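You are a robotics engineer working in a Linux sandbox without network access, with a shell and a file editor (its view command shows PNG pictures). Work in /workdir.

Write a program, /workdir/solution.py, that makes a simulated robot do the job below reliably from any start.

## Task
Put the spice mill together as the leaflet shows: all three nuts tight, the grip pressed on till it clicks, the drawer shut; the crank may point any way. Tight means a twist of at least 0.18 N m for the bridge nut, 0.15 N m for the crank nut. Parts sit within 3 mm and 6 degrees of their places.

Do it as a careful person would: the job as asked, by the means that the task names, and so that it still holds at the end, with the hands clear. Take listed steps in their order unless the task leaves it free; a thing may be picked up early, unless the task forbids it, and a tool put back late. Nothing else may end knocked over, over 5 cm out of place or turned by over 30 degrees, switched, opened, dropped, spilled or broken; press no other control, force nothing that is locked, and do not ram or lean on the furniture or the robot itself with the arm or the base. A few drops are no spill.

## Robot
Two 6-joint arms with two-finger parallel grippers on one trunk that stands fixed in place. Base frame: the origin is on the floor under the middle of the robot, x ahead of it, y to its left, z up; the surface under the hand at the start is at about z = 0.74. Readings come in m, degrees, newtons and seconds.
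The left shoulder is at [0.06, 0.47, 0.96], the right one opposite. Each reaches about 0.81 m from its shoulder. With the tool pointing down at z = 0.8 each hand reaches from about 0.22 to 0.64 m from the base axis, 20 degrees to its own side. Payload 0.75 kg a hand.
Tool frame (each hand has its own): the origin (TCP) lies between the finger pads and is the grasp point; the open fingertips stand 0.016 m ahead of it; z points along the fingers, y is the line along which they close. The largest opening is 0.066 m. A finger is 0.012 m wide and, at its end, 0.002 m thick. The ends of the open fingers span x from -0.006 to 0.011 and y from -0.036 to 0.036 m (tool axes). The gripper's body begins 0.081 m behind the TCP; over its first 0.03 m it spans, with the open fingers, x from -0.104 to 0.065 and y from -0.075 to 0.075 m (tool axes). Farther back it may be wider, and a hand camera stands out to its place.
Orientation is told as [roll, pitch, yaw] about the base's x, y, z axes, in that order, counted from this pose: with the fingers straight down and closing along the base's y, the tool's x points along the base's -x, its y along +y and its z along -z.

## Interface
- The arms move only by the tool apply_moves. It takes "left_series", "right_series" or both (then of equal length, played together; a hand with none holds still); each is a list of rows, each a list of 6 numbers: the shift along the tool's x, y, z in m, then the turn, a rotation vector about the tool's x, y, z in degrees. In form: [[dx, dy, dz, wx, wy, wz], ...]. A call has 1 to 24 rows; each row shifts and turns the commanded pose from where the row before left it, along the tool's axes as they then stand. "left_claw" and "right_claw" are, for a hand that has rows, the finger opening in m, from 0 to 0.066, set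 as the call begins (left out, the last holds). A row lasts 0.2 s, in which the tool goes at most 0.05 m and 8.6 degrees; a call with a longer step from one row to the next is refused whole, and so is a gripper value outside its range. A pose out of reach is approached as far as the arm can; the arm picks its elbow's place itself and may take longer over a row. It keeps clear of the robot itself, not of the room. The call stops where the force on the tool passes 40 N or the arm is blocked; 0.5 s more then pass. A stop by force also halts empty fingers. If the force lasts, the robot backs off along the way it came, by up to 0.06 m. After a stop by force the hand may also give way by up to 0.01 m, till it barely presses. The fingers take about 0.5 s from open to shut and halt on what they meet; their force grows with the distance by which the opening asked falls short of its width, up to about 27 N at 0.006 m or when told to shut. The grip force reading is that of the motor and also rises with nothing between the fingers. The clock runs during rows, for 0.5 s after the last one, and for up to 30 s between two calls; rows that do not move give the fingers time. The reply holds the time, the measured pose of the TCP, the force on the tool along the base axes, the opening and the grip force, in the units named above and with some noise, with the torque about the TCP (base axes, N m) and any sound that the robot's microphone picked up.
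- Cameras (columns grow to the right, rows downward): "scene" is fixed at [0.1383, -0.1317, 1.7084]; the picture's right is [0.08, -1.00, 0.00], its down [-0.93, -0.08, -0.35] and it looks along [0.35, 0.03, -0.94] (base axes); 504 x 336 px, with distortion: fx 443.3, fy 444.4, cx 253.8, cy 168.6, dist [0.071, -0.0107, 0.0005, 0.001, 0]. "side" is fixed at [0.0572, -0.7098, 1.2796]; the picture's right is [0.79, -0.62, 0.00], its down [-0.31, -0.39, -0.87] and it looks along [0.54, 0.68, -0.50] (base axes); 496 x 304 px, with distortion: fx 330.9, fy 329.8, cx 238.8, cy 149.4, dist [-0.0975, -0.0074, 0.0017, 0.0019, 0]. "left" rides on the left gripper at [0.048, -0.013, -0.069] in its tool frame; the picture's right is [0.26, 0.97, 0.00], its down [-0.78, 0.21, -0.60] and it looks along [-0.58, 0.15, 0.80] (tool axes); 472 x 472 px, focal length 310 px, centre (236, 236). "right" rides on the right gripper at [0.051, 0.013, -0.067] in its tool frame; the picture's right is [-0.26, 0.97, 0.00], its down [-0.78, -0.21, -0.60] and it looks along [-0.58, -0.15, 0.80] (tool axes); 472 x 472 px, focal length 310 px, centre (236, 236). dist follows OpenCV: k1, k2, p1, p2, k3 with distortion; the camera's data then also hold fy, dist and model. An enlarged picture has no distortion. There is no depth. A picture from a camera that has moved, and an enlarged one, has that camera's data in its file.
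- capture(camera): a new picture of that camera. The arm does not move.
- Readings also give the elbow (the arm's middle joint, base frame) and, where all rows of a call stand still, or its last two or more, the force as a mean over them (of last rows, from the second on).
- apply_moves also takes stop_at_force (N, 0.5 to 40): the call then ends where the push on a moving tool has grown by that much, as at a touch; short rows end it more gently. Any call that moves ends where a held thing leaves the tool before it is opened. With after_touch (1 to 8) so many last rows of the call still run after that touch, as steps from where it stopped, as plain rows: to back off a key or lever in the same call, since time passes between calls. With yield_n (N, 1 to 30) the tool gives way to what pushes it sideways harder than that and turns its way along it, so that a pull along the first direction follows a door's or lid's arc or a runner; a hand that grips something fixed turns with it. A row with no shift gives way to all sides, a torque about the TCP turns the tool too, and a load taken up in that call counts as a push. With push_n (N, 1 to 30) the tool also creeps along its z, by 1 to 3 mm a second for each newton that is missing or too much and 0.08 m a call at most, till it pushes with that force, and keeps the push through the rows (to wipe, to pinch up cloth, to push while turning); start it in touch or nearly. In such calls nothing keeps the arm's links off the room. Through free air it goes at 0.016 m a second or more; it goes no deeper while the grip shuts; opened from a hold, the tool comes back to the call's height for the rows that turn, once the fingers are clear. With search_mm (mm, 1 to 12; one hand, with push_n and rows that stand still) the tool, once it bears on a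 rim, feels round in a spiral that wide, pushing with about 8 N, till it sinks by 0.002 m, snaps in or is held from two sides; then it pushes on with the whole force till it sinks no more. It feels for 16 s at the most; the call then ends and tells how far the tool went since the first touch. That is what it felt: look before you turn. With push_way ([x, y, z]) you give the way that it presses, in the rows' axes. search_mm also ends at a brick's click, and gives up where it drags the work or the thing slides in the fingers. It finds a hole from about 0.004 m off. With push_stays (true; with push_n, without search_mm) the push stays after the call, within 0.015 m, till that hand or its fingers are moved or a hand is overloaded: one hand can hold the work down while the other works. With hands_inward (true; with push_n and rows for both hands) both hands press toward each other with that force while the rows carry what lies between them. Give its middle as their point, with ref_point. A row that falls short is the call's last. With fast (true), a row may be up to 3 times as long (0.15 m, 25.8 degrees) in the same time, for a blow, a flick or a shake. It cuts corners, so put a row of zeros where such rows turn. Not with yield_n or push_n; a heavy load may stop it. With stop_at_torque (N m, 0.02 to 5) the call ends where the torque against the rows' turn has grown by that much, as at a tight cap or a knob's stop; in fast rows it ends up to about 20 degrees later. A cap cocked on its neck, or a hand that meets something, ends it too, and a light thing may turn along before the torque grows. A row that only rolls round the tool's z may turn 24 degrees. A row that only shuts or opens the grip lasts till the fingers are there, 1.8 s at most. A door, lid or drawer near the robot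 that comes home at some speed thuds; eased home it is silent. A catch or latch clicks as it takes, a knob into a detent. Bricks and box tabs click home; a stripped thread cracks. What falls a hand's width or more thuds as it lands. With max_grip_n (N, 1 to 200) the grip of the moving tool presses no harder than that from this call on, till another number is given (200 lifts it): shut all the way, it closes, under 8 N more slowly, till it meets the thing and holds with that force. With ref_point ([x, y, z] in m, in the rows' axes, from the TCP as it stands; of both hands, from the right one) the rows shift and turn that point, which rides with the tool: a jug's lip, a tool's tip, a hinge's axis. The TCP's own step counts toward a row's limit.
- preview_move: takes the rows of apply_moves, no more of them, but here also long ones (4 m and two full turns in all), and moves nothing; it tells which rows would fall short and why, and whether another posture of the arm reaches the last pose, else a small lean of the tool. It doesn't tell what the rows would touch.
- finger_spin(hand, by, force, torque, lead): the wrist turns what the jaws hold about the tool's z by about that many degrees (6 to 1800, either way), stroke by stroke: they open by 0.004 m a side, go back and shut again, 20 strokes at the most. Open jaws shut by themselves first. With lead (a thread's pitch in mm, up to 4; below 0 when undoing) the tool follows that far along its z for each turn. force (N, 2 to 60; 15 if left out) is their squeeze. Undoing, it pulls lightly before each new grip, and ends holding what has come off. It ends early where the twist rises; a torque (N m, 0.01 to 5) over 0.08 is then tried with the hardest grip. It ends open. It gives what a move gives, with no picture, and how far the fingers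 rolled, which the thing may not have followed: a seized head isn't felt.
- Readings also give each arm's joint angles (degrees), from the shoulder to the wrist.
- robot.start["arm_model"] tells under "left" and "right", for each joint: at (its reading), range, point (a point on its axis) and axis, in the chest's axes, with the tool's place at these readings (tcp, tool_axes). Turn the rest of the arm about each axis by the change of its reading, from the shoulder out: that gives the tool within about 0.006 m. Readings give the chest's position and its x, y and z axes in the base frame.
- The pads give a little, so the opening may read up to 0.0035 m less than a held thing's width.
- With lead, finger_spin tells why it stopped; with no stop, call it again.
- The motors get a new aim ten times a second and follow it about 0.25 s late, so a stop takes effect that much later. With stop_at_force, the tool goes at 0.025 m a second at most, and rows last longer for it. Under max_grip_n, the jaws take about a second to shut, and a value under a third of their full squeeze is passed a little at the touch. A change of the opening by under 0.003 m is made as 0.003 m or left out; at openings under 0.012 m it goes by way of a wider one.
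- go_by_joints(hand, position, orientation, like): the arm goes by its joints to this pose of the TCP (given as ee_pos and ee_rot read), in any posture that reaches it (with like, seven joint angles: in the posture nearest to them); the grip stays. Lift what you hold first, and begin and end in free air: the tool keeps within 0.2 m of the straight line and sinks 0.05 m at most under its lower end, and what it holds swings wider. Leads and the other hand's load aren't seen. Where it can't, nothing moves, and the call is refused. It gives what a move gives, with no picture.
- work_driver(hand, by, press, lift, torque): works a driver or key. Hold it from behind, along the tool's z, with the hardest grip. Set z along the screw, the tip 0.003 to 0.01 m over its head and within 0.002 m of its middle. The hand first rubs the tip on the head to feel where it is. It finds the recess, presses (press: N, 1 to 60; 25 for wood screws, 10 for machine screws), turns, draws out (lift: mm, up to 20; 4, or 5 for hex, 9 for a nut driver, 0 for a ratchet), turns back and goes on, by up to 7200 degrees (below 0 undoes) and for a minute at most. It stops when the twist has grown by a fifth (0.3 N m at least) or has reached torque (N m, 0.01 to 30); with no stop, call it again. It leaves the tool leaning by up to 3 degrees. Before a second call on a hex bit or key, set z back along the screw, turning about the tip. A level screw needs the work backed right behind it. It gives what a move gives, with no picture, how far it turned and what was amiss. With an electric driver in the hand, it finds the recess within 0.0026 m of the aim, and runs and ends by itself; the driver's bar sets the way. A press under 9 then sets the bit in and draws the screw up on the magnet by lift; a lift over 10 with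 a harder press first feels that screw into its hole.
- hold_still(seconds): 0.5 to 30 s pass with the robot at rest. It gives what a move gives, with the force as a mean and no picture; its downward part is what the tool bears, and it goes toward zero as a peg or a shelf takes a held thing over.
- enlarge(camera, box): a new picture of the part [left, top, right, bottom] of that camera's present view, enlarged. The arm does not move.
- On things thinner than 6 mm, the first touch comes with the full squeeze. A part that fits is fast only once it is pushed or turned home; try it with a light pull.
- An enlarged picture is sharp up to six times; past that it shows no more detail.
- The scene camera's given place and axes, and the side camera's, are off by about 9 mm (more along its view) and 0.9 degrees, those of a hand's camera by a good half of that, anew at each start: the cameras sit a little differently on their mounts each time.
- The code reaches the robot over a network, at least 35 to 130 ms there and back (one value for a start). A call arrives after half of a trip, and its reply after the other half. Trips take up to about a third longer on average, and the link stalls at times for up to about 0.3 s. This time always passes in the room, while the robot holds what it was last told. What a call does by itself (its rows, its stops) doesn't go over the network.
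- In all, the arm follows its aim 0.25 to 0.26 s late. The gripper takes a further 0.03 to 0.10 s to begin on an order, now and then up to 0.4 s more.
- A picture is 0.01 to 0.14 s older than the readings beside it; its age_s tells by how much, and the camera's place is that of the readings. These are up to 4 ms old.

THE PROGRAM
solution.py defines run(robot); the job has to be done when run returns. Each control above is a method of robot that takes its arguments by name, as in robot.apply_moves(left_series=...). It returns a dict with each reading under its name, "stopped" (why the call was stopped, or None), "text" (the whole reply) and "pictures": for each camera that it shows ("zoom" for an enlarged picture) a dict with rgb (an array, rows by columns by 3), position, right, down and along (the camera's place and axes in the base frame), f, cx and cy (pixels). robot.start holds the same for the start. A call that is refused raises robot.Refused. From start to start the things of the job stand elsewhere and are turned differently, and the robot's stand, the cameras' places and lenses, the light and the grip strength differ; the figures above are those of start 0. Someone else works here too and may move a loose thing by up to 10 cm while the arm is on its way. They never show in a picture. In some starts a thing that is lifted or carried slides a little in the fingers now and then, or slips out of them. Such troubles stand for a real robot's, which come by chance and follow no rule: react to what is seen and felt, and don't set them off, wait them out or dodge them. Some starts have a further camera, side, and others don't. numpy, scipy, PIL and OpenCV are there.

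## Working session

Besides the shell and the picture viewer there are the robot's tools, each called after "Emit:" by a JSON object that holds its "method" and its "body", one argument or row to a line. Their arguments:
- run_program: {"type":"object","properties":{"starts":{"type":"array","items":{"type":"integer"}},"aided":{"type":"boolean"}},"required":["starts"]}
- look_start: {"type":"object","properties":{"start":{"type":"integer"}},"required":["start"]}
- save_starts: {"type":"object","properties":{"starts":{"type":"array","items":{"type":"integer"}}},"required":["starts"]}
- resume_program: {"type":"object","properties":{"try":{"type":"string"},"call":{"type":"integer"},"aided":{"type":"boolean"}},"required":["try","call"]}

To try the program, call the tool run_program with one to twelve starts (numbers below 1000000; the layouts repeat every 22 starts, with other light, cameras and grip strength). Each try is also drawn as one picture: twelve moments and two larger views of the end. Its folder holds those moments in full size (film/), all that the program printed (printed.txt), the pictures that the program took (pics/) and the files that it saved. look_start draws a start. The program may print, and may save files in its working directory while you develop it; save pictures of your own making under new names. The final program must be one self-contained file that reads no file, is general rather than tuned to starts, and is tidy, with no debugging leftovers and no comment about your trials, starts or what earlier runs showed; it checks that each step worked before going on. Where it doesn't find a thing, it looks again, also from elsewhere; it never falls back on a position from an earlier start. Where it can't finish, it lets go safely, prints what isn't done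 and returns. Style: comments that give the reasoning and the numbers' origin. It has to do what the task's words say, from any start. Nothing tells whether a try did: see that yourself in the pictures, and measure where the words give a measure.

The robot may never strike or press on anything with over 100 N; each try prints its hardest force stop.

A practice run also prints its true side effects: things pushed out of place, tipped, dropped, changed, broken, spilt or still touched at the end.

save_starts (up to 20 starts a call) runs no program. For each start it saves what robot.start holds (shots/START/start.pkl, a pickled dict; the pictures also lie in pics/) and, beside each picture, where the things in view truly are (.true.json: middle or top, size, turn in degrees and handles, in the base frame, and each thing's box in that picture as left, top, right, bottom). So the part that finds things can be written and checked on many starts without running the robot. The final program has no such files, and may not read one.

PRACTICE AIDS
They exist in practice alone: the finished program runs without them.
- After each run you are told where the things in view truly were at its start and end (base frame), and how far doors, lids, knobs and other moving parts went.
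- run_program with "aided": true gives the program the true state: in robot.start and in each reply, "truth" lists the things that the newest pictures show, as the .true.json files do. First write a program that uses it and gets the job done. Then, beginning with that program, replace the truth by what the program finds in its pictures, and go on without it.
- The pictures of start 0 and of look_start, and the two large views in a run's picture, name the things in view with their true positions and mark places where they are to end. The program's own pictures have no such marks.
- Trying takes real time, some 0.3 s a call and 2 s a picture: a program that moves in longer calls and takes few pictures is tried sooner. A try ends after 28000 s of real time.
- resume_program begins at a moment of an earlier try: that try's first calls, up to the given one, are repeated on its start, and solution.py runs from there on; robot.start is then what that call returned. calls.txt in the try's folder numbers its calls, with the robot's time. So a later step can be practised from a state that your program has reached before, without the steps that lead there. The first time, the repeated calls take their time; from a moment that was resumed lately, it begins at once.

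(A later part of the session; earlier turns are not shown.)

```bash
cd /workdir && cat src/30_arm.py
```

```text
# ---------------------------------------------------------------------------------------------------------------
# The arms.  The links' lengths and the joints' ranges are those of robot.start["arm_model"].
# ---------------------------------------------------------------------------------------------------------------

SHOULDERS = {'left': np.array([60, 470, 960.0]), 'right': np.array([60, -470, 960.0])}
UPPER_ARM, ELBOW_KINK, FOREARM, HAND = np.hypot(60, 300), np.degrees(np.arctan2(60, 300)), 300, 200
# The ranges less a margin for sag and corrections; elbow and wrist also keep away from straight.
LOWEST, HIGHEST = np.array([-120, -95, 28, -150, 14, -168]), np.array([120, 67, 165, 150, 122, 168])
OPEN = 66


def forward(q, side):
    """The pose that the robot reads at joint angles q, in its base frame."""
    return (shift(*SHOULDERS[side]) @ turn(2, q[0]) @ turn(1, q[1]) @ shift(60, 0, 300) @ turn(1, q[2])
            @ shift(z=FOREARM) @ turn(2, q[3]) @ turn(1, q[4]) @ turn(2, q[5]) @ shift(z=HAND))


def inverse(M, side):
    """The joint angles for such a pose, elbow up; the elbow is straight where the pose is out of reach."""
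    wrist = M[:3, 3] - HAND * M[:3, 2] - SHOULDERS[side]
    bend = np.arccos(np.clip((wrist @ wrist - UPPER_ARM ** 2 - FOREARM ** 2) / (2 * UPPER_ARM * FOREARM), -1, 1))
    q1, q3 = heading(wrist), np.degrees(bend) + ELBOW_KINK
    q2 = (heading((wrist[2], norm(wrist[:2]))) - ELBOW_KINK
          - heading((UPPER_ARM + FOREARM * np.cos(bend), FOREARM * np.sin(bend))))
    W = (turn(2, q1) @ turn(1, q2 + q3)).T @ pose(M[:3, :3])
    return np.array([q1, q2, q3, heading(W[:2, 2]), slant(W), heading((-W[2, 0], W[2, 1]))])


class Arm:
    """One arm with its gripper and camera.

    The true tool pose is base @ forward(read angles + offsets) @ tool; calibration finds all three.  Moves are
    always counted from the pose that is read, so whatever the last move fell short by is made up in the next.
    """

    def __init__(self, robot, side):
        self.robot, self.side = robot, side
        self.base, self.offsets, self.tool = np.eye(4), np.zeros(6), np.eye(4)
        self.held = None
        self.take(robot.start)
        self.mount = inv(self.reading) @ camera_pose(robot.start['pictures'][side])
        self.eye = self.mount
        self.lens = robot.start['pictures'][side]

    def take(self, reply):
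        R = Rotation.from_euler('xyz', reply[self.side + '_ee_rot'], degrees=True).as_matrix() @ np.diag([-1, 1, -1])
        self.reading = pose(R, np.array(reply[self.side + '_ee_pos']) * 1e3)
        self.width = reply[self.side + '_gripper_width'] * 1e3
        self.force = np.array(reply[self.side + '_ft_force'], float)
        self.torque = np.array(reply[self.side + '_wrist_torque'], float)
        self.reply = reply

    def pose_at(self, q):
        return self.base @ forward(q + self.offsets, self.side) @ self.tool

    def joints_for(self, P):
        return inverse(inv(self.base) @ P @ inv(self.tool), self.side) - self.offsets

    @property
    def joints(self):
        return inverse(self.reading, self.side)

    @property
    def pose(self):
        return self.pose_at(self.joints)

    @property
    def shoulder(self):
        return apply(self.base, SHOULDERS[self.side])

    def margin(self, P):
        """How many degrees the joints have to spare at a pose."""
        q = self.joints_for(P)
        return min((q - LOWEST).min(), (HIGHEST - q).min())

    def play(self, readings, claw=None, **options):
        """Moves through poses as the robot would read them.  Tells whether the move ran to its end."""
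        for first in range(0, len(readings), 24):
            last, rows = self.reading, []
            for M in readings[first:first + 24]:
                row = to_vector(inv(last) @ M)
                # What the arm lags by comes on top of the first row, which must stay within a row's limits.
                row /= max(1, norm(row[:3]) / 48, norm(row[3:]) / 8.4)
                rows.append([float(v) for v in (*row[:3] / 1e3, *row[3:])])
                last = last @ from_vector(row)
            order = {self.side + '_series': rows, **options}
            if claw is not None:
                order[self.side + '_claw'] = float(np.clip(claw, 0, OPEN)) / 1e3
            self.take(self.robot.apply_moves(**order))
            if self.reply['stopped']:
                return False
        return True

    def follow(self, poses, claw=None, **options):
        return self.play([forward(self.joints_for(P), self.side) for P in poses], claw, **options)

    def line(self, P, step=12.0, claw=None, **options):
        """Goes straight to a pose in rows of about step."""
        start = self.pose
        way = gap(start, P)
        n = int(max(norm(way[:3]) / step, norm(way[3:]) / min(step, 6))) + 1
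        return self.follow([moved(start, way * (i + 1) / n) for i in range(n)], claw, **options)

    def swing(self, q, claw=None):
        """Goes to joint angles, turning all joints evenly; it starts and ends softly."""
        start = self.joints
        probe = [forward(start + (q - start) * t, self.side) for t in np.linspace(0, 1, 9)]
        ways = np.array([gap(a, b) for a, b in zip(probe, probe[1:])])
        n = int(8 * max(norm(ways[:, :3], axis=1).max() / 40, norm(ways[:, 3:], axis=1).max() / 7)) + 3
        speed = np.r_[0.3, np.ones(n - 2), 0.3]
        return self.play([forward(start + (q - start) * t, self.side) for t in np.cumsum(speed) / speed.sum()], claw)

    def jaws(self, width, **options):
        self.play([self.reading] * 2, width, **options)

    def settle(self, P, within=0.6, above=1.5, below=1.5, tries=8):
        """Creeps to a pose through the joints' friction.  It nears the height from above, where the lag is least."""
        for _ in range(tries):
            way = gap(self.pose, P)
            if -above < way[2] < below:
                if norm(way[:2]) < within and norm(way[3:]) < 0.7:
                    break
                way[2] = 0
            way[2] *= 0.7 if way[2] < 0 else 1.3
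            self.line(moved(self.pose, way), 2)

    def fingers(self, tool, shapes=FINGER_MASKS):
        return [(shape, tool @ shift(y=side * self.width / 2)) for shape, side in zip(shapes, (1, -1))]

    def look(self, at=None, size=None):
        """A view from the hand's camera; with a point, enlarged to about size (mm) around it."""
        if at is None:
            picture = self.robot.capture(camera=self.side)['pictures'][self.side]
        else:
            whole = View(self.lens, self.pose @ self.eye)
            half = np.clip(0.5 * size * whole.f / norm(at - whole.camera[:3, 3]), 45, whole.size.min() / 2)
            u = np.clip(whole.pixels(at), half, whole.size - half)
            box = [int(v) for v in (*(u - half), *(u + half))]
            picture = self.robot.enlarge(camera=self.side, box=box)['pictures']['zoom']
        self.reading = camera_pose(picture) @ inv(self.mount)
        if self.held:
            self.held[0].pose = self.pose @ self.held[1]
        view = View(picture, self.pose @ self.eye, self.fingers(self.pose))
        view.joints = self.joints
        return view

    def find_eye(self):
        """Finds how the camera really sits on the hand, from the fingers' outlines at three openings."""
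        sights = []
        for width in (26, 45, OPEN):
            self.jaws(width)
            view = self.look()
            view.camera, view.blockers = self.mount, []
            sights += [(view, shape, offset) for shape, offset in self.fingers(np.eye(4), FINGERS)]
        # The mount is off by up to 10 mm, mostly along the view, and by about half a degree.
        fits = [fit(sights, shift(*self.mount[:3, 2] * depth), np.eye(4), (3, 3, 6, 0.4, 0.4, 0.4), self.mount,
                    reaches=(30, 20, 14, 10, 6, 4, 3, 2, 2)) for depth in (-9, -3, 3, 9)]
        best = max(fits, key=lambda f: f.score)
        self.eye = inv(best.pose) @ self.mount
        return best.score
```

```bash
cd /workdir && cat src/40_plan.py src/50_survey.py
```

```text
# ---------------------------------------------------------------------------------------------------------------
# Room: what the hand must keep clear of, and the grasps
# ---------------------------------------------------------------------------------------------------------------

def post(r, z0, z1, x=0, y=0):
    return x - r, x + r, y - r, y + r, z0, z1, r


# Boxes (x0, x1, y0, y1, z0, z1, radius of the upright edges) that enclose each thing.
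SOLIDS = {
    'mill': [(-84, 56, -66, 66, 0, PORCH, 6), (-42, 42, -46, 46, 0, TOP, 0), (-48, 48, -60, 60, 58, TOP, 6),
             *(post(r, TOP, z, y=y) for y in (-STUD_Y, STUD_Y) for r, z in ((3, STUD_TIP), (6, TOP + 4)))],
    'block': [(-35, 35, -35, 35, 0, 18, 6)],
    'drawer': [(-36, 36, -29, 29, 0, 31, 0), (-54, -36, -9, 9, 7, 24, 3)],
    'spindle': [post(13, 0, 10), post(5, -11, 106)],
    'ring': [post(21, 0, 26)],
    'hopper': [post(34, 17, 34), post(29, 0, 17)],
    'bridge': [(-60, 60, -12, 12, 0, 14, 11)],
    'nut': [post(13, 0, 16)],
    'crank': [post(11, 0, 11.5), (0, 79, -7, 7, 0, 9.5, 6), post(3, 0, 24.5, x=70)],
    'cap': [post(12.5, 0, 18)],
    'grip': [post(13.4, 9, 33), post(10, 0, 9)],
    'leaflet': [(-3, 100, -213, 213, 0, 312, 0)],
}


def grid(x0, x1, y0, y1, z0, z1, step):
    """Points on the faces of a box."""
    axes = [np.linspace(a, b, int((b - a) / step) + 2) for a, b in ((x0, x1), (y0, y1), (z0, z1))]
    points = np.stack(np.meshgrid(*axes), -1).reshape(-1, 3)
    return points[((points == (x0, y0, z0)) | (points == (x1, y1, z1))).any(1)]


def finger_points():
    """Points on the finger at +y when shut; its sections are (z, x0, x1, y0, y1)."""
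    sections = np.array([(-81, -25, 25, 5, 26), (-55, -32, 32, 5, 27), (-35, -23, 16, 4, 25), (16, -5, 6, 0, 2)])
    rows = [[np.interp(z, sections[:, 0], column) for column in sections.T[1:]] + [z, z]
            for z in np.linspace(-81, 16, 17)]
    return np.unique(np.vstack([grid(*row, 7) for row in rows]), axis=0)


FINGER_POINTS = finger_points()
# The fingers' rail, the hand's camera, the wrist, and the large camera mount.
HAND_POINTS = np.vstack([grid(-24, 24, -76, 76, -107, -80, 10), grid(25, 66, -24, 24, -92, -66, 10),
                         grid(-34, 34, -28, 28, -215, -107, 14), grid(-110, -34, -34, 34, -152, -103, 14)])


LOOSE = ('drawer', 'block', 'hopper', 'bridge', 'crank', 'ring', 'nut', 'nut', 'cap', 'grip', 'spindle')


class Thing:
    def __init__(self, kind, M):
        self.kind, self.pose, self.shape, self.loose = kind, M, SHAPES.get(kind), kind in LOOSE

    @property
    def middle(self):
        return apply(self.pose, self.shape.middle)


class Room:
    """The table and some things on it."""

    def __init__(self, things):
        self.boxes = []
        for thing in things:
            for *bounds, r in SOLIDS[thing.kind]:
                low, high = np.array(bounds[::2], float), np.array(bounds[1::2], float)
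                self.boxes.append((inv(thing.pose @ shift(*(low + high) / 2)), (high - low) / 2 - (r, r, 0), r))

    def distance(self, points, limit=30.0):
        """The least distance from some points to the things, up to a limit."""
        middle = (points.min(0) + points.max(0)) / 2
        radius = norm(points - middle, axis=1).max()
        for frame, half, r in self.boxes:
            if norm(np.maximum(abs(apply(frame, middle)) - half, 0)) - r - radius < limit:
                d = abs(apply(frame, points)) - half
                flat = np.hypot(*np.maximum(d[:, :2], 0).T) + np.minimum(d[:, :2].max(1), 0) - r
                both = np.hypot(np.maximum(flat, 0), np.maximum(d[:, 2], 0)) + np.minimum(np.maximum(flat, d[:, 2]), 0)
                limit = min(limit, both.min())
        return limit

    def clearance(self, P, opening):
        """How near the hand comes to anything.  Only the fingertips are let near the table."""
        finger = FINGER_POINTS + (0, opening / 2, 0)
        fingers, hand = apply(P, np.vstack([finger, finger * (1, -1, 1)])), apply(P, HAND_POINTS)
        return min(self.distance(fingers), self.distance(hand) - 2, hand[:, 2].min() - 2, 8 * fingers[:, 2].min())


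class Grasp:
    """The tool's pose on a part, the part's width there, the opening to come with, and how little it is liked."""

    def __init__(self, M, width, opening, cost):
        self.pose, self.width, self.opening, self.cost = M, width, opening, cost


PAD = 9         # how far ahead of the TCP the fingers bear on a part: they taper, and meet it near their tips
TILTS = (10, 20, 30, 38, 45, 52)


def pinch(point, azimuth, tilt, width, cost=0.0, spare=16):
    return Grasp(lean(point, azimuth, tilt) @ shift(z=-PAD), width, min(width + spare, OPEN), cost + abs(tilt - 25) / 30)


def grasps_for(kind):
    if kind == 'drawer':
        return [pinch((-18, 0, 18), azimuth, tilt, 56) for azimuth in (0, 180) for tilt in TILTS]
    if kind == 'spindle':
        return [pinch((0, 0, 66), 0, tilt, 10, spare=24) for tilt in TILTS]
    if kind == 'ring':
        return [pinch((0, 0, 21), 0, tilt, 42, spare=14) for tilt in TILTS]
    if kind == 'hopper':
        # Wider than the jaws open, it is taken by its wall, which flares by 14 degrees near the rim.
        return [Grasp(shift(0, side * 31.6, 29) @ turn(0, -side * 14) @ lean((0, 0, 0), 0, tilt) @ shift(z=-PAD - 1),
                      3, 22, tilt / 30) for side in (1, -1) for tilt in (0, *TILTS)]
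    if kind == 'bridge':
        return [pinch((x, 0, 12), 0, tilt, 24, (x / 25) ** 2) for x in (0, -14, -28, -40) for tilt in TILTS]
    if kind == 'nut':
        return [pinch((0, 0, 11), 0, tilt, 26) for tilt in TILTS]
    if kind == 'cap':
        return [pinch((0, 0, 11), 0, tilt, 25) for tilt in TILTS]
    if kind == 'crank':
        return [pinch((x, 0, 10.5), azimuth, tilt, 14) for x, azimuth in ((20, 0), (26, 180)) for tilt in TILTS]
    # The grip lies on its side, so the fingers come at it from any angle to its axis.
    return [pinch((0, 0, 21), 0, tilt, 26.8, abs(abs(tilt) - 55) / 60 - abs(tilt - 25) / 30 + 0.5 * (tilt < 0))
            for tilt in (-100, -85, -70, -55, -45, -35, -26, 40, 50, 60, 70, 80, 90, 100, 110, 120, 127)]
# ---------------------------------------------------------------------------------------------------------------
# Searching a whole picture: colour proposes places, the edge fit confirms them
# ---------------------------------------------------------------------------------------------------------------

TABLE_Z = 740
# The mat around the mill, as far as the job's things can lie on it: x and y in the mill's frame.
WORK_AREA = (-260, 260, -440, 470)

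# Tints as log(red / green), log(blue / green) and log(brightness), each less the mat's, and their spreads.
# Taken against the mat they hardly depend on the light or the camera.
WOOD, BLACK = ((0.39, -0.28, -0.1), (0.12, 0.14, 0.6)), ((0.13, 0.12, -0.65), (0.09, 0.09, 0.4))
TINTS = {'mill': ((0.41, -0.12, -0.5), (0.12, 0.1, 0.5)), 'block': WOOD, 'drawer': WOOD, 'grip': WOOD,
         'hopper': ((0.7, -0.63, -0.9), (0.22, 0.35, 0.7)), 'crank': ((1.0, 0.02, -0.3), (0.3, 0.18, 0.7)),
         'nut': ((0.3, -0.75, 0), (0.17, 0.3, 0.8)), 'ring': ((0.08, 0.08, -0.4), (0.09, 0.09, 0.8)),
         'bridge': BLACK, 'cap': BLACK}
# After how many degrees a thing looks the same again, and in what steps its heading is tried.
TURNS = {'mill': (360, 12), 'block': (90, 10), 'drawer': (360, 10), 'bridge': (180, 6), 'crank': (360, 8),
         'grip': (360, 20), 'cap': (60, 20), 'hopper': (1, 1), 'ring': (1, 1), 'nut': (1, 1), 'spindle': (1, 1)}
# How a thing lies on the table.  The grip rests on its bulge and the rim of its narrow end, which tilts it 14 degrees.
RESTS = {kind: np.eye(4) for kind in SHAPES}
RESTS['grip'] = shift(-16, 0, 7.9) @ turn(1, 76)
RESTS['leaflet'] = turn(1, 30)


def overview(robot, corners):
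    """One sharp picture without distortion of the scene within some corners (base frame), joined from enlargements."""
    lens = robot.start['pictures']['scene']
    p = apply(inv(camera_pose(lens)), corners)
    p = p[:, :2] / p[:, 2:]
    r2, (k1, k2) = (p ** 2).sum(1, keepdims=True), lens.get('dist', (0, 0))[:2]
    u = p * (1 + k1 * r2 + k2 * r2 ** 2) * lens['f'] + (lens['cx'], lens['cy'])
    wanted = cv2.convexHull(u.astype(np.float32))
    size = np.array(lens['rgb'].shape[1::-1])
    tile = size // 4                    # four times enlarged, a pixel is about 0.7 mm
    last = np.clip(u.max(0) - tile, 0, size - tile)
    first = np.clip(u.min(0), 0, last)
    counts = np.ceil((last - first) / (tile - 8)).astype(int) + 1
    tiles = []
    for x in np.linspace(first[0], last[0], counts[0]).astype(int):
        for y in np.linspace(first[1], last[1], counts[1]).astype(int):
            if cv2.intersectConvexConvex(wanted, np.float32(oblong(x, x + tile[0], y, y + tile[1])))[0] > 0:
                box = [int(v) for v in (x, y, x + tile[0], y + tile[1])]
                tiles.append(robot.enlarge(camera='scene', box=box)['pictures']['zoom'])
    f = tiles[0]['f']
    spans = np.array([[(np.array(corner) - (t['cx'], t['cy'])) * f / t['f']
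                       for corner in ((0, 0), t['rgb'].shape[1::-1])] for t in tiles])
    origin = spans[:, 0].min(0)
    size = tuple(int(v) for v in spans[:, 1].max(0) - origin)
    total, weight = 0, 1e-6
    for t, span in zip(tiles, spans):
        k = f / t['f']
        to_whole = np.c_[np.eye(2) * k, span[0] - origin + (k - 1) / 2]
        inside = np.pad(np.ones(np.subtract(t['rgb'].shape[:2], 2), np.uint8), 1)
        share = cv2.warpAffine(cv2.distanceTransform(inside, cv2.DIST_C, 3), to_whole, size)[..., None]
        total = total + share * cv2.warpAffine(t['rgb'], to_whole, size, flags=cv2.INTER_CUBIC)
        weight = weight + share
    return dict(tiles[0], rgb=(total / weight).astype(np.uint8), cx=-origin[0], cy=-origin[1])


class Tints:
    """A view's colours as tints against the mat, at half its size."""

    def __init__(self, view, area=WORK_AREA):
        self.view = view
        log = np.log(view.image[::2, ::2] + 4)
        tint = np.stack([log[..., 0] - log[..., 1], log[..., 2] - log[..., 1], log.mean(2)], -1)
        rows, columns = np.indices(tint.shape[:2])
        x, y, _ = np.moveaxis(self.ground(np.stack([columns, rows], -1), 0), -1, 0)
        self.inside = (x > area[0]) & (x < area[1]) & (y > area[2]) & (y < area[3]) & (tint[..., 2] > 2.2)
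        green = self.inside & (tint[..., 0] + tint[..., 1] < -0.1)
        self.tint = tint - (np.median(tint[green], 0) if green.any() else 0)
        self.mat = np.exp(-0.5 * ((self.tint[..., :2] / 0.07) ** 2).sum(2))

    def ground(self, u, z):
        """Where the rays through some pixels meet the height z."""
        view = self.view
        rays = np.concatenate([(2 * u - view.centre) / view.f, np.ones_like(u[..., :1])], -1) @ view.camera[:3, :3].T
        return view.camera[:3, 3] + rays * (z - view.camera[2, 3]) / np.minimum(rays[..., 2:], -1e-3)

    def likeness(self, kind):
        middle, spread = TINTS[kind]
        return np.exp(-0.5 * (((self.tint - middle) / spread) ** 2).sum(2)) * (1 - self.mat)

    def covered(self, things):
        mask = np.zeros(self.mat.shape, np.uint8)
        for shape, M in things:
            for triangle in np.int32(self.view.pixels(apply(M, shape.points)).clip(-9999, 9999) / 2)[shape.triangles]:
                cv2.fillConvexPoly(mask, triangle, 1)
        return mask > 0

    def belief(self, kind, found, others):
        """Rates a fit from 0 to 1: by its edges, the colour within them, and a change of colour outside."""
        likeness, free = self.likeness(kind), ~self.covered([*others, *self.view.blockers])
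        whole = self.covered([(SHAPES[kind], found.pose)])
        around = (cv2.dilate(whole.view(np.uint8), np.ones((9, 9))) > 0) & ~whole & free
        if (whole & free).sum() < 0.45 * whole.sum() or not around.any():
            return 0.0
        inside, outside = likeness[whole & free].mean(), likeness[around].mean()
        return found.score * float(np.clip((inside - outside) / (0.12 if kind == 'ring' else 0.25), 0, 1))

    def search(self, kind, others, sigma):
        """The likeliest fit of a thing that lies on the table, and the belief in it."""
        shape, view = SHAPES[kind], self.view
        middle = apply(RESTS[kind], shape.middle)
        scale = view.f / 2 / norm(self.ground(view.size / 4, 0) - view.camera[:3, 3])
        blur = np.clip(0.35 * shape.radius * scale, 2, 30)
        likeness = (self.likeness(kind) * ~self.covered([*others, *view.blockers])).astype(np.float32)
        blobs = (cv2.GaussianBlur(likeness, (0, 0), blur) - cv2.GaussianBlur(likeness, (0, 0), 2.5 * blur)) * self.inside
        best, headings = (0.0, None), range(0, *TURNS[kind])
        for _ in range(4 + 30 // len(headings)):
            _, peak, _, u = cv2.minMaxLoc(blobs)
            if peak < 0.02 or best[0] > 0.7:
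                break
            cv2.circle(blobs, u, int(3 * blur), 0, -1)
            x, y, _ = self.ground(np.array(u, float), middle[2])
            guesses = [shift(x, y) @ turn(2, a) @ shift(*-middle[:2]) @ RESTS[kind] for a in headings]
            slid = [view.slide(shape, M, 8 + 0.3 * shape.radius, others) for M in guesses]
            for match, M in sorted(slid, key=lambda s: -s[0])[:2]:
                if match > 0.1:
                    at = apply(M, shape.middle)
                    # Sliding goes across the view; back along the ray, the thing is on the table again.
                    M = shift(*(self.ground(view.pixels(at) / 2, middle[2]) - at)) @ M
                    found = fit([(view, shape, np.eye(4))], M, M, sigma, pose(None, apply(M, shape.middle)), others)
                    best = max(best, (self.belief(kind, found, others), found), key=lambda b: b[0])
        return best

    def leaflet(self):
        """The leaflet stands behind the mill and faces it; it is matched by its outline alone."""
        view, shape = self.view, SHAPES['leaflet']
        slid = [view.slide(shape, shift(160, y) @ turn(2, a) @ RESTS['leaflet'], 80, step=4)
                for a in range(-30, 31, 2) for y in (-100, 0, 100)]
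        fits = []
        for _, M in sorted(slid, key=lambda s: -s[0])[:4]:
            M = shift(*self.ground(view.pixels(M[:3, 3]) / 2, 0) - M[:3, 3]) @ M
            fits.append(fit([(view, shape, np.eye(4))], M, M, (30, 30, 3, 0.5, 1, 5), pose(None, M[:3, 3]),
                            reaches=(24, 16, 10, 6, 4, 3, 2)))
        return max(fits, key=lambda f: f.score)
```

```bash
cd /workdir && cat src/60_job.py
```

```text
# ---------------------------------------------------------------------------------------------------------------
# Knowing where things are, and getting about among them
# ---------------------------------------------------------------------------------------------------------------

PARKED = {'left': np.array([20, -20, 97, 0, 100, 0.0]), 'right': np.array([-20, -20, 97, 0, 100, 0.0])}
MIDDLE = np.array([0, 0, TOP])          # of the mill


class Cell:
    """The two arms and the things on the table."""

    def __init__(self, robot):
        self.robot = robot
        self.arms = [Arm(robot, side) for side in SHOULDERS]
        self.mill = Thing('mill', np.eye(4))
        self.things = [self.mill]
        self.sightings = []

    def room(self, *without):
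        return Room([t for t in self.things if t not in without])

    def scenery(self, *without):
        return [(t.shape, t.pose) for t in self.things if t.shape and t not in without]

    # ----- calibration -----

    def find_mill(self):
        """Finds the mill in the overview, and so where the robot and the scene camera stand in its frame."""
        x0, x1, y0, y1 = area = (300, 720, -300, 300)       # where both arms can work on it
        picture = overview(self.robot, level(oblong(x0 - 100, x1 + 100, y0 - 100, y1 + 100), TABLE_Z))
        view = View(picture, shift(z=-TABLE_Z) @ camera_pose(picture))
        belief, found = Tints(view, area).search('mill', [], (8, 8, 8, 0.5, 0.5, 6))
        if belief < 0.45:
            raise Trouble('the mill was not found')
        self.scene = inv(found.pose) @ view.camera
        self.base = shift(z=-TABLE_Z) @ turn(2, -heading(found.pose[:2, 0])) @ shift(*-found.pose[:2, 3])
        self.unknowns = np.zeros(28)
        self.solve()

    def solve(self):
        """Fits the robot's place, and each arm's joint offsets and tool offset, to all sightings of the mill."""
        def adopt(x):
            for i, arm in enumerate(self.arms):
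                arm.base = shift(*x[:3]) @ turn(2, x[3]) @ self.base
                arm.offsets, arm.tool = x[4 + 12 * i:10 + 12 * i], from_vector(x[10 + 12 * i:16 + 12 * i])

        def errors(x):
            adopt(x)
            frame = shift(*MIDDLE)
            rest = [root @ to_vector(inv(frame) @ arm.pose_at(q) @ mill @ frame) for arm, q, mill, root in self.sightings]
            spread = np.r_[25, 25, 3, 1, np.tile([1, 1.5, 2, 3, 3, 3, 2, 2, 2, 0.5, 0.5, 0.5], 2)]
            return np.concatenate([*rest, x / spread])

        self.unknowns = least_squares(errors, self.unknowns, loss='soft_l1', f_scale=2, xtol=1e-4).x
        adopt(self.unknowns)

    def see_mill(self, arm, sigma=(3, 3, 3, 0.7, 0.7, 0.7), view=None):
        """Where the mill is by this arm's reckoning, here and now; None if it is not made out."""
        view = view or arm.look()
        frame = shift(*MIDDLE)
        found = locate(view, self.mill.shape, np.eye(4), sigma, frame, self.scenery(self.mill))
        if found.score < 0.5 or found.count < 60:
            return None
        # What the arm's model leaves unexplained, 0.5 mm and 0.15 degrees, bounds the worth of a sighting.
        spread = np.linalg.inv(found.weight + 1e-6 * np.eye(6)) + np.diag(np.repeat([0.5, 0.15], 3) ** 2)
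        root = np.linalg.cholesky(np.linalg.inv(spread)).T
        self.sightings.append((arm, view.joints, inv(arm.pose_at(view.joints)) @ found.pose, root))
        return found.pose

    def calibrate(self, arm):
        """Looks at the mill in postures that differ in every joint."""
        outward = heading(-arm.shoulder)
        seen = 0
        for tilt, aside, twist, distance in ((25, 0, 0, 190), (40, 30, 0, 170), (10, 35, 25, 170), (5, 0, -30, 150),
                                             (20, -35, -20, 170), (40, -30, 15, 160), (45, 0, 0, 150), (25, 0, 0, 130)):
            # The camera sees best what lies a little above the fingers' line.
            poses = [lean(MIDDLE, outward + aside * k, tilt + more) @ turn(2, twist * k) @ shift(30, 0, -distance - back)
                     for more, back, k in ((0, 0, 1), (8, 20, 1), (15, 40, 0.8), (20, 80, 0.6), (25, 120, 0.5))]
            poses = [P for P in poses if arm.margin(P) > 0 and self.room().clearance(P, OPEN) > 25]
            if poses:
                self.travel(arm, shift(z=15) @ poses[0])
                arm.line(poses[0])
                if self.see_mill(arm, (20, 20, 15, 3, 3, 3) if seen < 3 else (6, 6, 6, 1.5, 1.5, 1.5)) is not None:
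                    seen += 1
                    self.solve()
        if seen < 4:
            raise Trouble(f'the {arm.side} camera did not make out the mill')

    # ----- finding the parts -----

    def outlook(self, arm, point):
        """A pose from which the hand's camera sees a point on the table and what lies around it, or None."""
        room = self.room()
        for tilt in (10, 25, 40):
            for aside in (0, -25, 25, -50, 50):
                P = lean(point, heading(point - arm.shoulder) + aside, tilt) @ shift(20, 0, -240)
                if (arm.margin(P) > 0 and room.clearance(P, OPEN) > 25
                        and not View(arm.lens, P @ arm.eye).hidden(point[None], self.scenery()).any()):
                    return P

    def views(self):
        """Views of the mat: the scene camera's first, then the hands' of what that one sees worst."""
        for arm in self.arms:
            self.park(arm)
        yield View(overview(self.robot, apply(inv(self.base), level(oblong(*WORK_AREA), 0))), self.scene)
        for arm in self.arms:
            side = np.sign(arm.shoulder[1])
            for x, y in ((85, 20), (-130, 40), (20, 130), (-190, 280), (90, 300)):
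                P = self.outlook(arm, np.array([x, side * y, 15]))
                if P is not None:
                    self.travel(arm, P, OPEN)
                    yield arm.look()
            self.park(arm)

    def missing(self):
        kinds = list(LOOSE)
        for thing in self.things:
            if thing.kind in kinds:
                kinds.remove(thing.kind)
        return kinds

    def survey(self):
        """Looks for all things whose place isn't known."""
        for view in self.views():
            tints = Tints(view)
            if not any(t.kind == 'leaflet' for t in self.things):
                found = tints.leaflet()
                if found.score > 0.7 and found.count > 80:
                    self.things.append(Thing('leaflet', found.pose))
            for kind in self.missing():
                if kind != 'spindle':
                    belief, found = tints.search(kind, self.scenery(), (4, 4, 2, 0.5, 0.5, 8))
                    print('survey', kind, round(belief, 2), found and to_vector(found.pose))
                    if belief > 0.3:
                        self.things.append(Thing(kind, found.pose))
                        if kind == 'block':
                            self.things.append(Thing('spindle', found.pose @ shift(z=18)))
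            if not self.missing():
                break

    def loose(self, kind):
        """The loose things of a kind."""
        if kind in self.missing():
            self.survey()
        things = [t for t in self.things if t.kind == kind and t.loose]
        if not things:
            raise Trouble(f'the {kind} was not found')
        return things

    # ----- getting about -----

    def raised(self, arm, P, height):
        """A pose higher up, drawn in toward the shoulder as far as the reach asks."""
        inward = (arm.shoulder - P[:3, 3]) * (1, 1, 0)
        for share in np.arange(0, 0.3, 0.02):
            higher = shift(*inward * share + (0, 0, height)) @ P
            if arm.margin(higher) > -3:
                break
        return higher

    def travel(self, arm, P, claw=None):
        """Takes the hand, and what it holds, to a pose over all that is in the way."""
        room, start = self.room(*[arm.held[0]] if arm.held else []), arm.pose
        opening = max(arm.width, claw or 0)

        def clearance(M):
            if arm.held is None:
                return room.clearance(M, opening)
            load = apply(M @ arm.held[1], arm.held[0].shape.points)
            return min(room.clearance(M, opening), room.distance(load), load[:, 2].min())

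        def shortfall(route):
            stops, worst = [arm.joints, *route], 0
            for a, b in zip(stops, stops[1:]):
                for t in np.linspace(0, 1, int(abs(b - a).max() / 2) + 2)[1:]:
                    M = arm.pose_at(a + (b - a) * t)
                    # The arm strays the more, the farther it is from either end.
                    wanted = min(25, *(c + 0.2 * norm(M[:3, 3] - end[:3, 3]) for c, end in ends))
                    worst = max(worst, wanted - clearance(M))
            return worst

        ends, best = [(clearance(M), M) for M in (start, P)], None
        for height in (0, 60, 110, 160, 210, 260, 310):
            route = [arm.joints_for(self.raised(arm, M, height - M[2, 3])) for M in (start, P) if height > M[2, 3] + 15]
            route.append(arm.joints_for(P))
            short = shortfall(route)
            if best is None or short < best[0]:
                best = short, route
            if short < 2:
                break
        for q in best[1]:
            if not arm.swing(q, claw):
                raise Trouble(f'the {arm.side} arm was stopped on its way: {arm.reply["stopped"]}')

    def park(self, arm):
        if abs(arm.joints - PARKED[arm.side]).max() > 6:
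            self.travel(arm, arm.pose_at(PARKED[arm.side]))
```

```bash
cd /workdir && cat src/70_handle.py src/80_steps.py dev/hooks.py dev/x4.py dev/x1.py build.py show.sh
```

```text
# ---------------------------------------------------------------------------------------------------------------
# Choosing grasps, picking a part up and setting it down
# ---------------------------------------------------------------------------------------------------------------

APPROACH = 55       # the hand comes in along its fingers from this far, where its camera sees all of a part


class Hold:
    """An arm and a grasp that can take or leave a part at a pose, and how awkward that is."""

    def __init__(self, cost, arm, grasp, M):
        self.cost, self.arm, self.grasp, self.pose = cost, arm, grasp, M


def spins(kind):
    """The turns about a part's own axis that leave it as it is."""
    return range(0, 360, {'drawer': 360, 'crank': 360, 'bridge': 180, 'cap': 60}.get(kind, 10))


def easiest(arm, grasp, room, opening, options):
    """The least awkward of some options (the part's pose, the tool's path), by joint margins and clearance."""
    rated = []
    for M, path in options:
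        q = arm.joints_for(path[0])
        if (q > LOWEST).all() and (q < HIGHEST).all():
            margin = min(arm.margin(P) for P in path)
            if margin > -2:
                rated.append((max(0, 1 - margin / 12) + (abs(q[3]) + abs(q[5])) / 300, M, path))
    best = Hold(np.inf, arm, grasp, None)
    for cost, M, path in sorted(rated, key=lambda r: r[0]):
        crowding = 0
        for P in path:
            if cost + crowding < best.cost:
                clear = room.clearance(P, opening)
                crowding = max(crowding, 2 * max(0, 1 - clear / 12) ** 2 if clear > 2.5 else np.inf)
        if cost + crowding < best.cost:
            best = Hold(cost + crowding, arm, grasp, M)
    return best


def hold_on_table(arm, grasp, kind, M, room):
    options = []
    for spin in spins(kind):
        P = M @ turn(2, spin) @ grasp.pose
        # A lying part is taken with the jaws about level.
        if abs(P[2, 1]) < (0.1 if slant(M) > 45 else 0.3) and P[2, 2] < -0.3:
            options.append((M @ turn(2, spin), [P, P @ shift(z=-18), P @ shift(z=-APPROACH), shift(z=25) @ P]))
    return easiest(arm, grasp, room, grasp.opening, options)


def hold_on_mill(arm, grasp, goals, way_out, room):
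    """The part comes to one of its goals against way_out, a shift; the hand leaves along its fingers."""
    options = [(goal, [goal @ grasp.pose, goal @ grasp.pose @ shift(z=-25),
                       *(shift(*np.multiply(way_out, k)) @ goal @ grasp.pose for k in (0.25, 0.5, 1))]) for goal in goals]
    return easiest(arm, grasp, room, min(grasp.width + 8, OPEN), options)


class Handler(Cell):
    def plan(self, thing, goals, way_out):
        """The legs (a hold to take, a hold to leave) that bring a part to a goal: one, or two by way of the table."""
        room, kind = self.room(thing), thing.kind
        ways = [(arm, grasp) for arm in self.arms for grasp in grasps_for(kind)]
        takes = [hold_on_table(arm, grasp, kind, thing.pose, room) for arm, grasp in ways]
        leaves = [hold_on_mill(arm, grasp, goals, way_out, room) for arm, grasp in ways]

        def cost(leg):
            return leg[0].cost + leg[1].cost + leg[0].grasp.cost

        best = [min(zip(takes, leaves), key=cost)]
        takes, leaves = (sorted((h for h in holds if h.cost < np.inf), key=lambda h: h.cost + h.grasp.cost)[:4]
                         for holds in (takes, leaves))
        if not takes or not leaves:
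            raise Trouble(f'no hand can {"fit" if takes else "take"} the {kind}')
        # A second leg takes a minute and is one more chance to slip, so it has to be clearly easier.
        limit = cost(best[0]) - 2
        if kind != 'spindle' and limit > sum(h.cost + h.grasp.cost for h in (takes[0], leaves[0])):
            for M in self.free_places(thing, takes[0].arm, leaves[0].arm):
                first = min(((h, hold_on_table(h.arm, h.grasp, kind, M, room)) for h in takes), key=cost)
                if cost(first) < limit:
                    second = min(((hold_on_table(h.arm, h.grasp, kind, M, room), h) for h in leaves), key=cost)
                    if cost(first) + cost(second) < limit:
                        best, limit = [first, second], cost(first) + cost(second) - 0.3
        if cost(best[0]) == np.inf:
            raise Trouble(f'no way was found to bring the {kind} to the mill')
        return best

    def free_places(self, thing, *arms):
        """Poses on free parts of the mat, those first that the arms reach best."""
        room, middle = self.room(thing), apply(RESTS[thing.kind], thing.shape.middle)
        spots = [np.array([x, y, 5.0]) for x in range(WORK_AREA[0] + 70, 60, 30) for y in range(-300, 301, 30)]
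        spots = [p for p in spots if room.distance(p[None], 99) > thing.shape.radius + 22]
        spots.sort(key=lambda p: max(abs(norm((p - arm.shoulder)[:2]) - 450) for arm in arms))
        headings = range(0, TURNS[thing.kind][0], 20)
        return [shift(*p[:2]) @ turn(2, a) @ shift(*-middle[:2]) @ RESTS[thing.kind] for p in spots[:8] for a in headings]

    def see_lying(self, arm, thing, spread):
        view = arm.look(thing.middle, 2.2 * thing.shape.radius + 4 * spread)
        sigma = (spread, spread, 1.5, 0.5, 0.5, spread if TURNS[thing.kind][0] > 1 else 0.1)
        found = locate(view, thing.shape, thing.pose, sigma, others=self.scenery(thing))
        if found.score < 0.3:
            self.things.remove(thing)
            raise Trouble(f'the {thing.kind} is not where it was')
        thing.pose = found.pose

    def see_held(self, arm, spread=1.0):
        """Measures how the part sits in the fingers."""
        thing, held = arm.held
        view = arm.look(apply(arm.pose @ held, thing.shape.middle), 2.3 * thing.shape.radius)
        tool = arm.pose
        # Between the pads it can slide, and turn about the line along which they close, far more than otherwise.
        found = locate(view, thing.shape, tool @ held, np.array([2, 0.7, 2, 2, 5, 2]) * spread, tool @ shift(z=PAD),
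                       self.scenery(thing))
        arm.held = thing, inv(tool) @ found.pose
        return found

    def pick(self, thing, hold):
        arm, grasp = hold.arm, hold.grasp
        for other in self.arms:
            if other is not arm:
                self.park(other)
        thing.pose = hold.pose
        self.travel(arm, shift(z=12) @ thing.pose @ grasp.pose @ shift(z=-APPROACH), OPEN)
        arm.line(thing.pose @ grasp.pose @ shift(z=-APPROACH))
        self.see_lying(arm, thing, 6)
        arm.line(thing.pose @ grasp.pose @ shift(z=-28), 8)
        self.see_lying(arm, thing, 1.5)
        P = thing.pose @ grasp.pose
        arm.settle(P @ shift(z=-22), 1.2, 3, 5)
        arm.line(P @ shift(z=-9), 3, grasp.opening)
        arm.settle(P, 0.8, 1, 2)
        print('before', gap(P, arm.pose))
        arm.jaws(0, max_grip_n=200)
        print('width', arm.width, gap(P, arm.pose))
        arm.held = thing, inv(arm.pose) @ thing.pose
        self.lift(arm, 30)
        self.see_held(arm)

    def lift(self, arm, height):
        """Goes straight up.  The shoulder's friction first swallows some 15 mm, so it goes in stages and steers."""
        start = arm.pose
        for _ in range(int(height / 10) + 4):
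            left = height - (arm.pose - start)[2, 3]
            if left < 4:
                break
            arm.line(shift(z=height - left + 14) @ start, 4)

    def lower(self, arm, P, free=0.0, axis=None, step=4.0):
        """Lowers the hand to a pose, steering down to the height free above it.  Gives the height left and the lag.

        The arm gives 1 mm for about 0.35 N, so what it lags behind the rows tells how hard it bears on something.
        Where it is held up by a rim it feels round in spirals, also turning a little about an upright axis.
        """
        lag, width = 0.0, 3.0
        while True:
            start = arm.pose
            way = gap(start, P)
            left = -way[2]
            if left < 1.2 or width > 7 or (lag > 9 and left < 3):
                return left, lag
            if lag > 9:
                a = np.arange(1, 25) * np.pi / 4
                r = width * np.minimum(a / 12, np.minimum(1, (a[-1] - a) / 2))
                about = start if axis is None else axis
                about, twist = shift(*about[:3, 3]), r * np.sin(a / 3) * (0 if axis is None else 0.5)
                arm.follow([shift(x, y) @ about @ turn(2, t) @ inv(about) @ start
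                            for x, y, t in zip(r * np.cos(a), r * np.sin(a), twist)])
                sunk = (start - arm.pose)[2, 3]
                lag, width = lag - sunk - 2.5, 3.0 if sunk > 3 else width + 1.5
                print('    wiggle', gap(P, arm.pose), round(lag, 1), arm.force)
                continue
            way *= 1 if left > free and lag < 5 else 0
            way[2] = -min(step if lag < 5 else 3, left + 0.5)
            arm.line(moved(start, way), step / 2.5)
            lag = max(lag - way[2] - (start - arm.pose)[2, 3], 0)
            print('    sink', gap(P, arm.pose), round(lag, 1), arm.force)

    def let_go(self, arm, opening, lag=0.0):
        thing, held = arm.held
        if lag > 4:
            arm.line(shift(z=lag - 2) @ arm.pose, 4)
        thing.pose, arm.held = arm.pose @ held, None
        arm.jaws(opening)
        arm.line(shift(z=8) @ arm.pose @ shift(z=-45), 6)

    def set_down(self, hold):
        arm = hold.arm
        thing = arm.held[0]
        self.travel(arm, shift(z=40) @ hold.pose @ inv(arm.held[1]))
        arm.line(shift(z=18) @ hold.pose @ inv(arm.held[1]), 6)
        self.see_held(arm)
        _, lag = self.lower(arm, hold.pose @ inv(arm.held[1]))
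        self.let_go(arm, hold.grasp.opening, lag)
        thing.pose = shift(*(thing.pose - hold.pose)[:2, 3]) @ hold.pose

    def fetch(self, kind, goals, way_out):
        """Gets a part into a hand that can bring it to one of its goals; gives the hold for that."""
        thing = self.loose(kind)[0]
        legs = self.plan(thing, goals, way_out)
        print('PLAN', thing.kind, *[f'{a.arm.side} {a.cost:.1f} {b.cost:.1f} {a.grasp.pose[:3, 3]} {180 - slant(a.grasp.pose):.0f} {to_vector(b.pose)}' for a, b in legs])
        if len(legs) > 1:
            self.pick(thing, legs[0][0])
            self.set_down(legs[0][1])
        take, leave = legs[-1]
        if len(legs) > 1:
            take.pose = shift(*(thing.pose - legs[0][1].pose)[:2, 3]) @ take.pose
        self.pick(thing, take)
        return leave
# ---------------------------------------------------------------------------------------------------------------
# The leaflet's steps
# ---------------------------------------------------------------------------------------------------------------

class Job(Handler):
    def align(self, arm, support):
        """How far the mill, or a part in it, is seen off its place by this arm's reckoning here and now."""
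        view = arm.look()
        mill = self.see_mill(arm, view=view)
        mill = np.eye(4) if mill is None else mill
        if support is self.mill:
            return mill
        at = mill @ support.pose
        sigma = (0.4, 0.4, 0.4, 0.6, 0.6, 0.1) if support.kind == 'spindle' else (1, 1, 0.5, 0.5, 0.5, 4)
        others = [(t.shape, t.pose if arm.held and t is arm.held[0] else mill @ t.pose) for t in self.things if t is not support]
        found = locate(view, support.shape, at, sigma, pose(None, at[:3, 3]), others, reach=4)
        return found.pose @ inv(support.pose) if found.score > 0.3 else mill

    def insert(self, hold, support, entries, depth, turning=False):
        """Lowers the held part onto its seat, down to depth above it; it can catch at the heights in entries."""
        arm, seen = hold.arm, np.eye(4)

        def tool(height):
            return seen @ shift(z=height) @ hold.pose @ inv(arm.held[1])

        self.travel(arm, self.raised(arm, tool(entries[0] + 8), 22))
        arm.line(tool(entries[0] + 18), 6)
        for entry in entries:
            self.lower(arm, tool(entry + 9), step=10)
            seen = self.align(arm, support)
            self.see_held(arm)
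            self.lower(arm, tool(entry + 5))
            arm.settle(tool(entry + 4), 0.5, 4, 4, 5)
        left, lag = self.lower(arm, tool(depth), entries[-1] - depth - 2, seen if turning else None)
        return left, lag, seen
# ======== dev hooks ========
import pickle, os, sys, json
np.set_printoptions(precision=2,suppress=True,linewidth=200)
NAMES={'spice drawer':'drawer','burr spindle':'spindle','ring burr':'ring','copper hopper':'hopper','mill bridge':'bridge','mill crank':'crank','bridge nut':'nut','crank nut':'cap','crank grip':'grip','spindle block':'block'}
class Rec:
    """counts calls, keeps a log of the moves"""
    def __init__(s,robot,n=0): s.r=robot; s.start=robot.start; s.Refused=robot.Refused; s.n=n; s.t=0; s.log=open('moves.txt','w')
    def __getattr__(s,name):
        f=getattr(s.r,name)
        def g(**k):
            r=f(**k); s.n+=1; s.t=r.get('t',s.t)
            if name not in('capture','enlarge'):
                for side in ('left','right'):
                    if side+'_series' in k or k.get('hand')==side or name=='hold_still':
                        rows=np.array(k.get(side+'_series',[[0]*6])); 
                        print(s.n,r['t'],name[:5],side[0],len(rows),(rows.sum(0)*[1e3,1e3,1e3,1,1,1]).round(1),{a:b for a,b in k.items() if 'series' not in a},'->',r[side+'_ee_pos'],r[side+'_ee_rot'],'F',r[side+'_ft_force'],'T',r[side+'_wrist_torque'],'w',r[side+'_gripper_width'],r[side+'_grasp_force'],extra(r),file=s.log,flush=True)
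                if extra(r): print('   !',s.n,extra(r))
            return r
        return g
def extra(r): return {k:v for k,v in r.items() if not k.startswith(('left_','right_','chest')) and k not in('t','text','pictures','truth') and v and 'allow' not in k} or ''
ROBOT=[None]; NPIC=[0]
def dbg(view,items,tag):
    sc=2 if view.size.max()<600 else 1
    im=cv2.resize(view.rgb[:,:,::-1],None,fx=sc,fy=sc,interpolation=cv2.INTER_CUBIC)
    for shape,M,oth in items:
        P,n=view.outline(shape,M,oth,4)
        if len(P)==0: continue
        u=view.pixels(P); off,w=view.nearest_edges(u,n,2)
        for p,o,k in zip(u,off,w): cv2.circle(im,tuple(np.int32(((p+0.5)*sc-0.5)*8)),7,(0,255,0) if abs(o)<1 and k>0.3 else (255,0,255),-1,cv2.LINE_AA,3)
    cv2.imwrite(f'd{ROBOT[0].n:04d}_{tag}.jpg',im)
KIND={id(s):k for k,s in SHAPES.items()}
_locate=locate
def locate(view,shape,expected,sigma,frame=None,others=(),*a,**k):
    f=_locate(view,shape,expected,sigma,frame,others,*a,**k); tag=KIND.get(id(shape),'x')
    dbg(view,[(shape,f.pose,others)],tag)
    c=shift(*shape.middle) if tag=='mill' else np.eye(4)
    print(f'   see {ROBOT[0].n} {tag} {f.score:.2f} n{f.count} d',gap(expected@c,f.pose@c))
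    pickle.dump(dict(rgb=view.rgb,f=view.f,centre=view.centre,camera=view.camera,blockers=[(KIND.get(id(s),'finger%d'%(s is FINGER_MASKS[1])),M) for s,M in view.blockers],expected=expected,found=f.pose,sigma=sigma,frame=frame,others=[(KIND.get(id(s)),M) for s,M in others]),open(f'v{ROBOT[0].n:04d}_{tag}.pkl','wb'))
    return f
def snap(arm,tag,at=None,size=None):
    v=arm.look(at,size); cv2.imwrite(f's{ROBOT[0].n:04d}_{tag}.jpg',v.rgb[:,:,::-1]); return v
def scene_snap(cell,tag,at=(0,0,100),half=130,cam='scene'):
    lens=cell.robot.start['pictures'][cam] if cam in cell.robot.start['pictures'] else cell.lenses[cam]
    v=View(lens,cell.arms[0].base@camera_pose(lens)); u=v.pixels(np.array(at,float)); h=half*v.f/norm(v.camera[:3,3]-at)
    r=cell.robot.enlarge(camera=cam,box=[int(x) for x in (u[0]-h*1.3,u[1]-h,u[0]+h*1.3,u[1]+h)])
    cv2.imwrite(f's{ROBOT[0].n:04d}_{tag}.jpg',r['pictures']['zoom']['rgb'][:,:,::-1]); return r
def truth(cell,*kinds):
    r=cell.robot.capture(camera='scene'); t=r.get('truth') or []; t=t['things'] if isinstance(t,dict) else t
    for x in t:
        if NAMES.get(x['name']) in kinds: print('   TRUTH',x['name'],apply(cell.truebase,np.array(x['centre'])*1e3),'size',np.array(x['size'])*1e3,'yaw',x['yaw'],{k:v for k,v in x.items() if k not in('name','centre','size','yaw','box')})
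class Pk(pickle.Pickler):
    def persistent_id(s,o):
        if isinstance(o,Rec): return 'robot'
        if isinstance(o,Shape): return KIND.get(id(o))
    def reducer_override(s,o):
        if isinstance(o,type) and globals().get(o.__name__) is o: return (str,('CLS:'+o.__name__,))
        return NotImplemented
def state(o,memo):
    if isinstance(o,Rec): return ('@robot',)
    if isinstance(o,Shape): return ('@shape',KIND.get(id(o)))
    if type(o).__name__ in globals() and hasattr(o,'__dict__'):
        if id(o) not in memo: memo[id(o)]=d={'@cls':type(o).__name__}; d.update({k:state(v,memo) for k,v in o.__dict__.items()})
        return memo[id(o)]
    if type(o) in(list,tuple): return type(o)(state(v,memo) for v in o)
    if type(o) is dict: return {k:state(v,memo) for k,v in o.items()}
    return o
def unstate(o,robot,memo):
    if type(o) is tuple and o and isinstance(o[0],str) and o[0]=='@robot': return robot
    if type(o) is tuple and o and isinstance(o[0],str) and o[0]=='@shape': return SHAPES.get(o[1])
    if type(o) is dict and '@cls' in o:
        if id(o) not in memo:
            c=globals()['Job' if o['@cls']=='Cell' and 'Job' in globals() else o['@cls']]; memo[id(o)]=x=c.__new__(c); x.__dict__.update({k:unstate(v,robot,memo) for k,v in o.items() if k!='@cls'})
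        return memo[id(o)]
    if type(o) in(list,tuple): return type(o)(unstate(v,robot,memo) for v in o)
    if type(o) is dict: return {k:unstate(v,robot,memo) for k,v in o.items()}
    return o
def save(cell,tag):
    cell.arms[0].take(cell.robot.hold_still(seconds=0.5))
    pickle.dump((cell.robot.n,state(cell,{}),cell.robot.start),open(f'ck_{tag}.pkl','wb')); print(f'CHECKPOINT {tag} call {cell.robot.n} t {cell.robot.t} wall {time.time()-T0:.0f}')
def restore(robot,path):
    n,st,start=pickle.load(open(path,'rb')); r=Rec(robot,n); ROBOT[0]=r; cell=unstate(st,r,{})
    for a in cell.arms: a.take(robot.start)
    r.start=start
    return cell
T0=time.time()
def again(f,*a):
    try: return f(*a)
    except Trouble as e: print('TROUBLE',e); return f(*a)
def run(robot):
    c=restore(robot,'/workdir/runs/015_start9/ck_hopper.pkl'); c.__class__=Job
    get=lambda k:[t for t in c.things if t.kind==k][0]
    for t in c.things: t.loose=t.kind not in('mill','spindle','ring','hopper')
    get('spindle').pose=shift(z=58); get('ring').pose=shift(z=58); get('hopper').pose=shift(z=74)
    c.things.append(Thing('leaflet',shift(-3,0,-4.3)@pickle.load(open('/workdir/dev/leaf.pkl','rb'))[9]))
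    seat=shift(z=108)@turn(2,90)
    hold=again(c.fetch,'bridge',[shift(z=1)@seat@turn(2,a) for a in (0,180)],(0,0,61)); arm=hold.arm; hold.pose=shift(z=-1)@hold.pose; t=arm.held[0]
    save(c,'bridge_held')
    left,lag,seen=c.insert(hold,c.mill,(55.5,34,22),1.5,True); print('LEFT',left,lag)
    c.see_held(arm); print('part at',to_vector(inv(seen)@arm.pose@arm.held[1]))
    c.let_go(arm,34,lag); snap(arm,'bridge'); truth(c,'bridge','spindle'); t.pose=hold.pose; t.loose=False
    save(c,'bridge')
    seat=shift(0,48,122)
    hold=again(c.fetch,'nut',[seat@turn(2,a) for a in spins('nut')],(0,0,20)); arm=hold.arm
    left,lag,seen=c.insert(hold,c.mill,(8,),5); print('LEFT',left,lag)
    c.see_held(arm); print('part at',to_vector(inv(seen)@arm.pose@arm.held[1])); truth(c,'nut'); c.seen=seen
    save(c,'nut_on')
def run(robot):
    robot=ROBOT[0]=Rec(robot); cell=Cell(robot)
    for a in cell.arms: a.swing(PARKED[a.side])
    cell.find_mill()
    LAY=pickle.load(open('/workdir/dev/layouts.pkl','rb'))
    m=min((l['mill'] for l in LAY.values()),key=lambda m:norm(np.array(m[:2])+cell.base[:2,3])); cell.truebase=shift(-m[0],-m[1],-740)
    picture=overview(robot,apply(inv(cell.base),level(oblong(*WORK_AREA),0))); T=Tints(View(picture,cell.scene))
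    t=robot.capture(camera='scene')['truth']; t=t['things'] if isinstance(t,dict) else t
    for k in LOOSE:
        b,f=T.search(k,cell.scenery(),(4,4,2,.5,.5,8)); M=f.pose
        if k=='ring': M=shift(*apply(cell.truebase,[np.array(x['centre'])*1e3 for x in t if x['name']=='ring burr'][0])[:2])
        cell.things.append(Thing(k,M)); print(k,round(b,2),to_vector(M))
        if k=='block': cell.things.append(Thing('spindle',M@shift(z=18)))
    for a in cell.arms:
        cell.travel(a,lean((-150,100 if a.side=='left' else -100,300),heading(-a.shoulder),0))
        print('eye',a.find_eye(),a.eye[:3,3]); cell.calibrate(a); cell.park(a)
    print(cell.unknowns,to_vector(cell.arms[0].base),to_vector(cell.truebase))
    for arm,q,mill,root in cell.sightings: print(arm.side,q,to_vector(shift(z=-TOP)@arm.pose_at(q)@mill@shift(z=TOP)))
    save(cell,'cal')
#!/usr/bin/env python
import sys,glob
src='\n\n'.join(open(f).read() for f in sorted(glob.glob('/workdir/src/*.py')))
open('/workdir/dev/sol.py','w').write(src)
if len(sys.argv)>1:
    src+='\n\n'+open('/workdir/dev/hooks.py').read()
    if sys.argv[1]!='dev': src+='\n\n'+open(sys.argv[1]).read()
open('/workdir/solution.py','w').write(src)
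#!/bin/bash
d=$(ls -d runs/*|tail -1); [ -n "$1" ] && d=$(ls -d runs/$1*|tail -1); echo $d; cut -c1-230 $d/printed.txt; date
```

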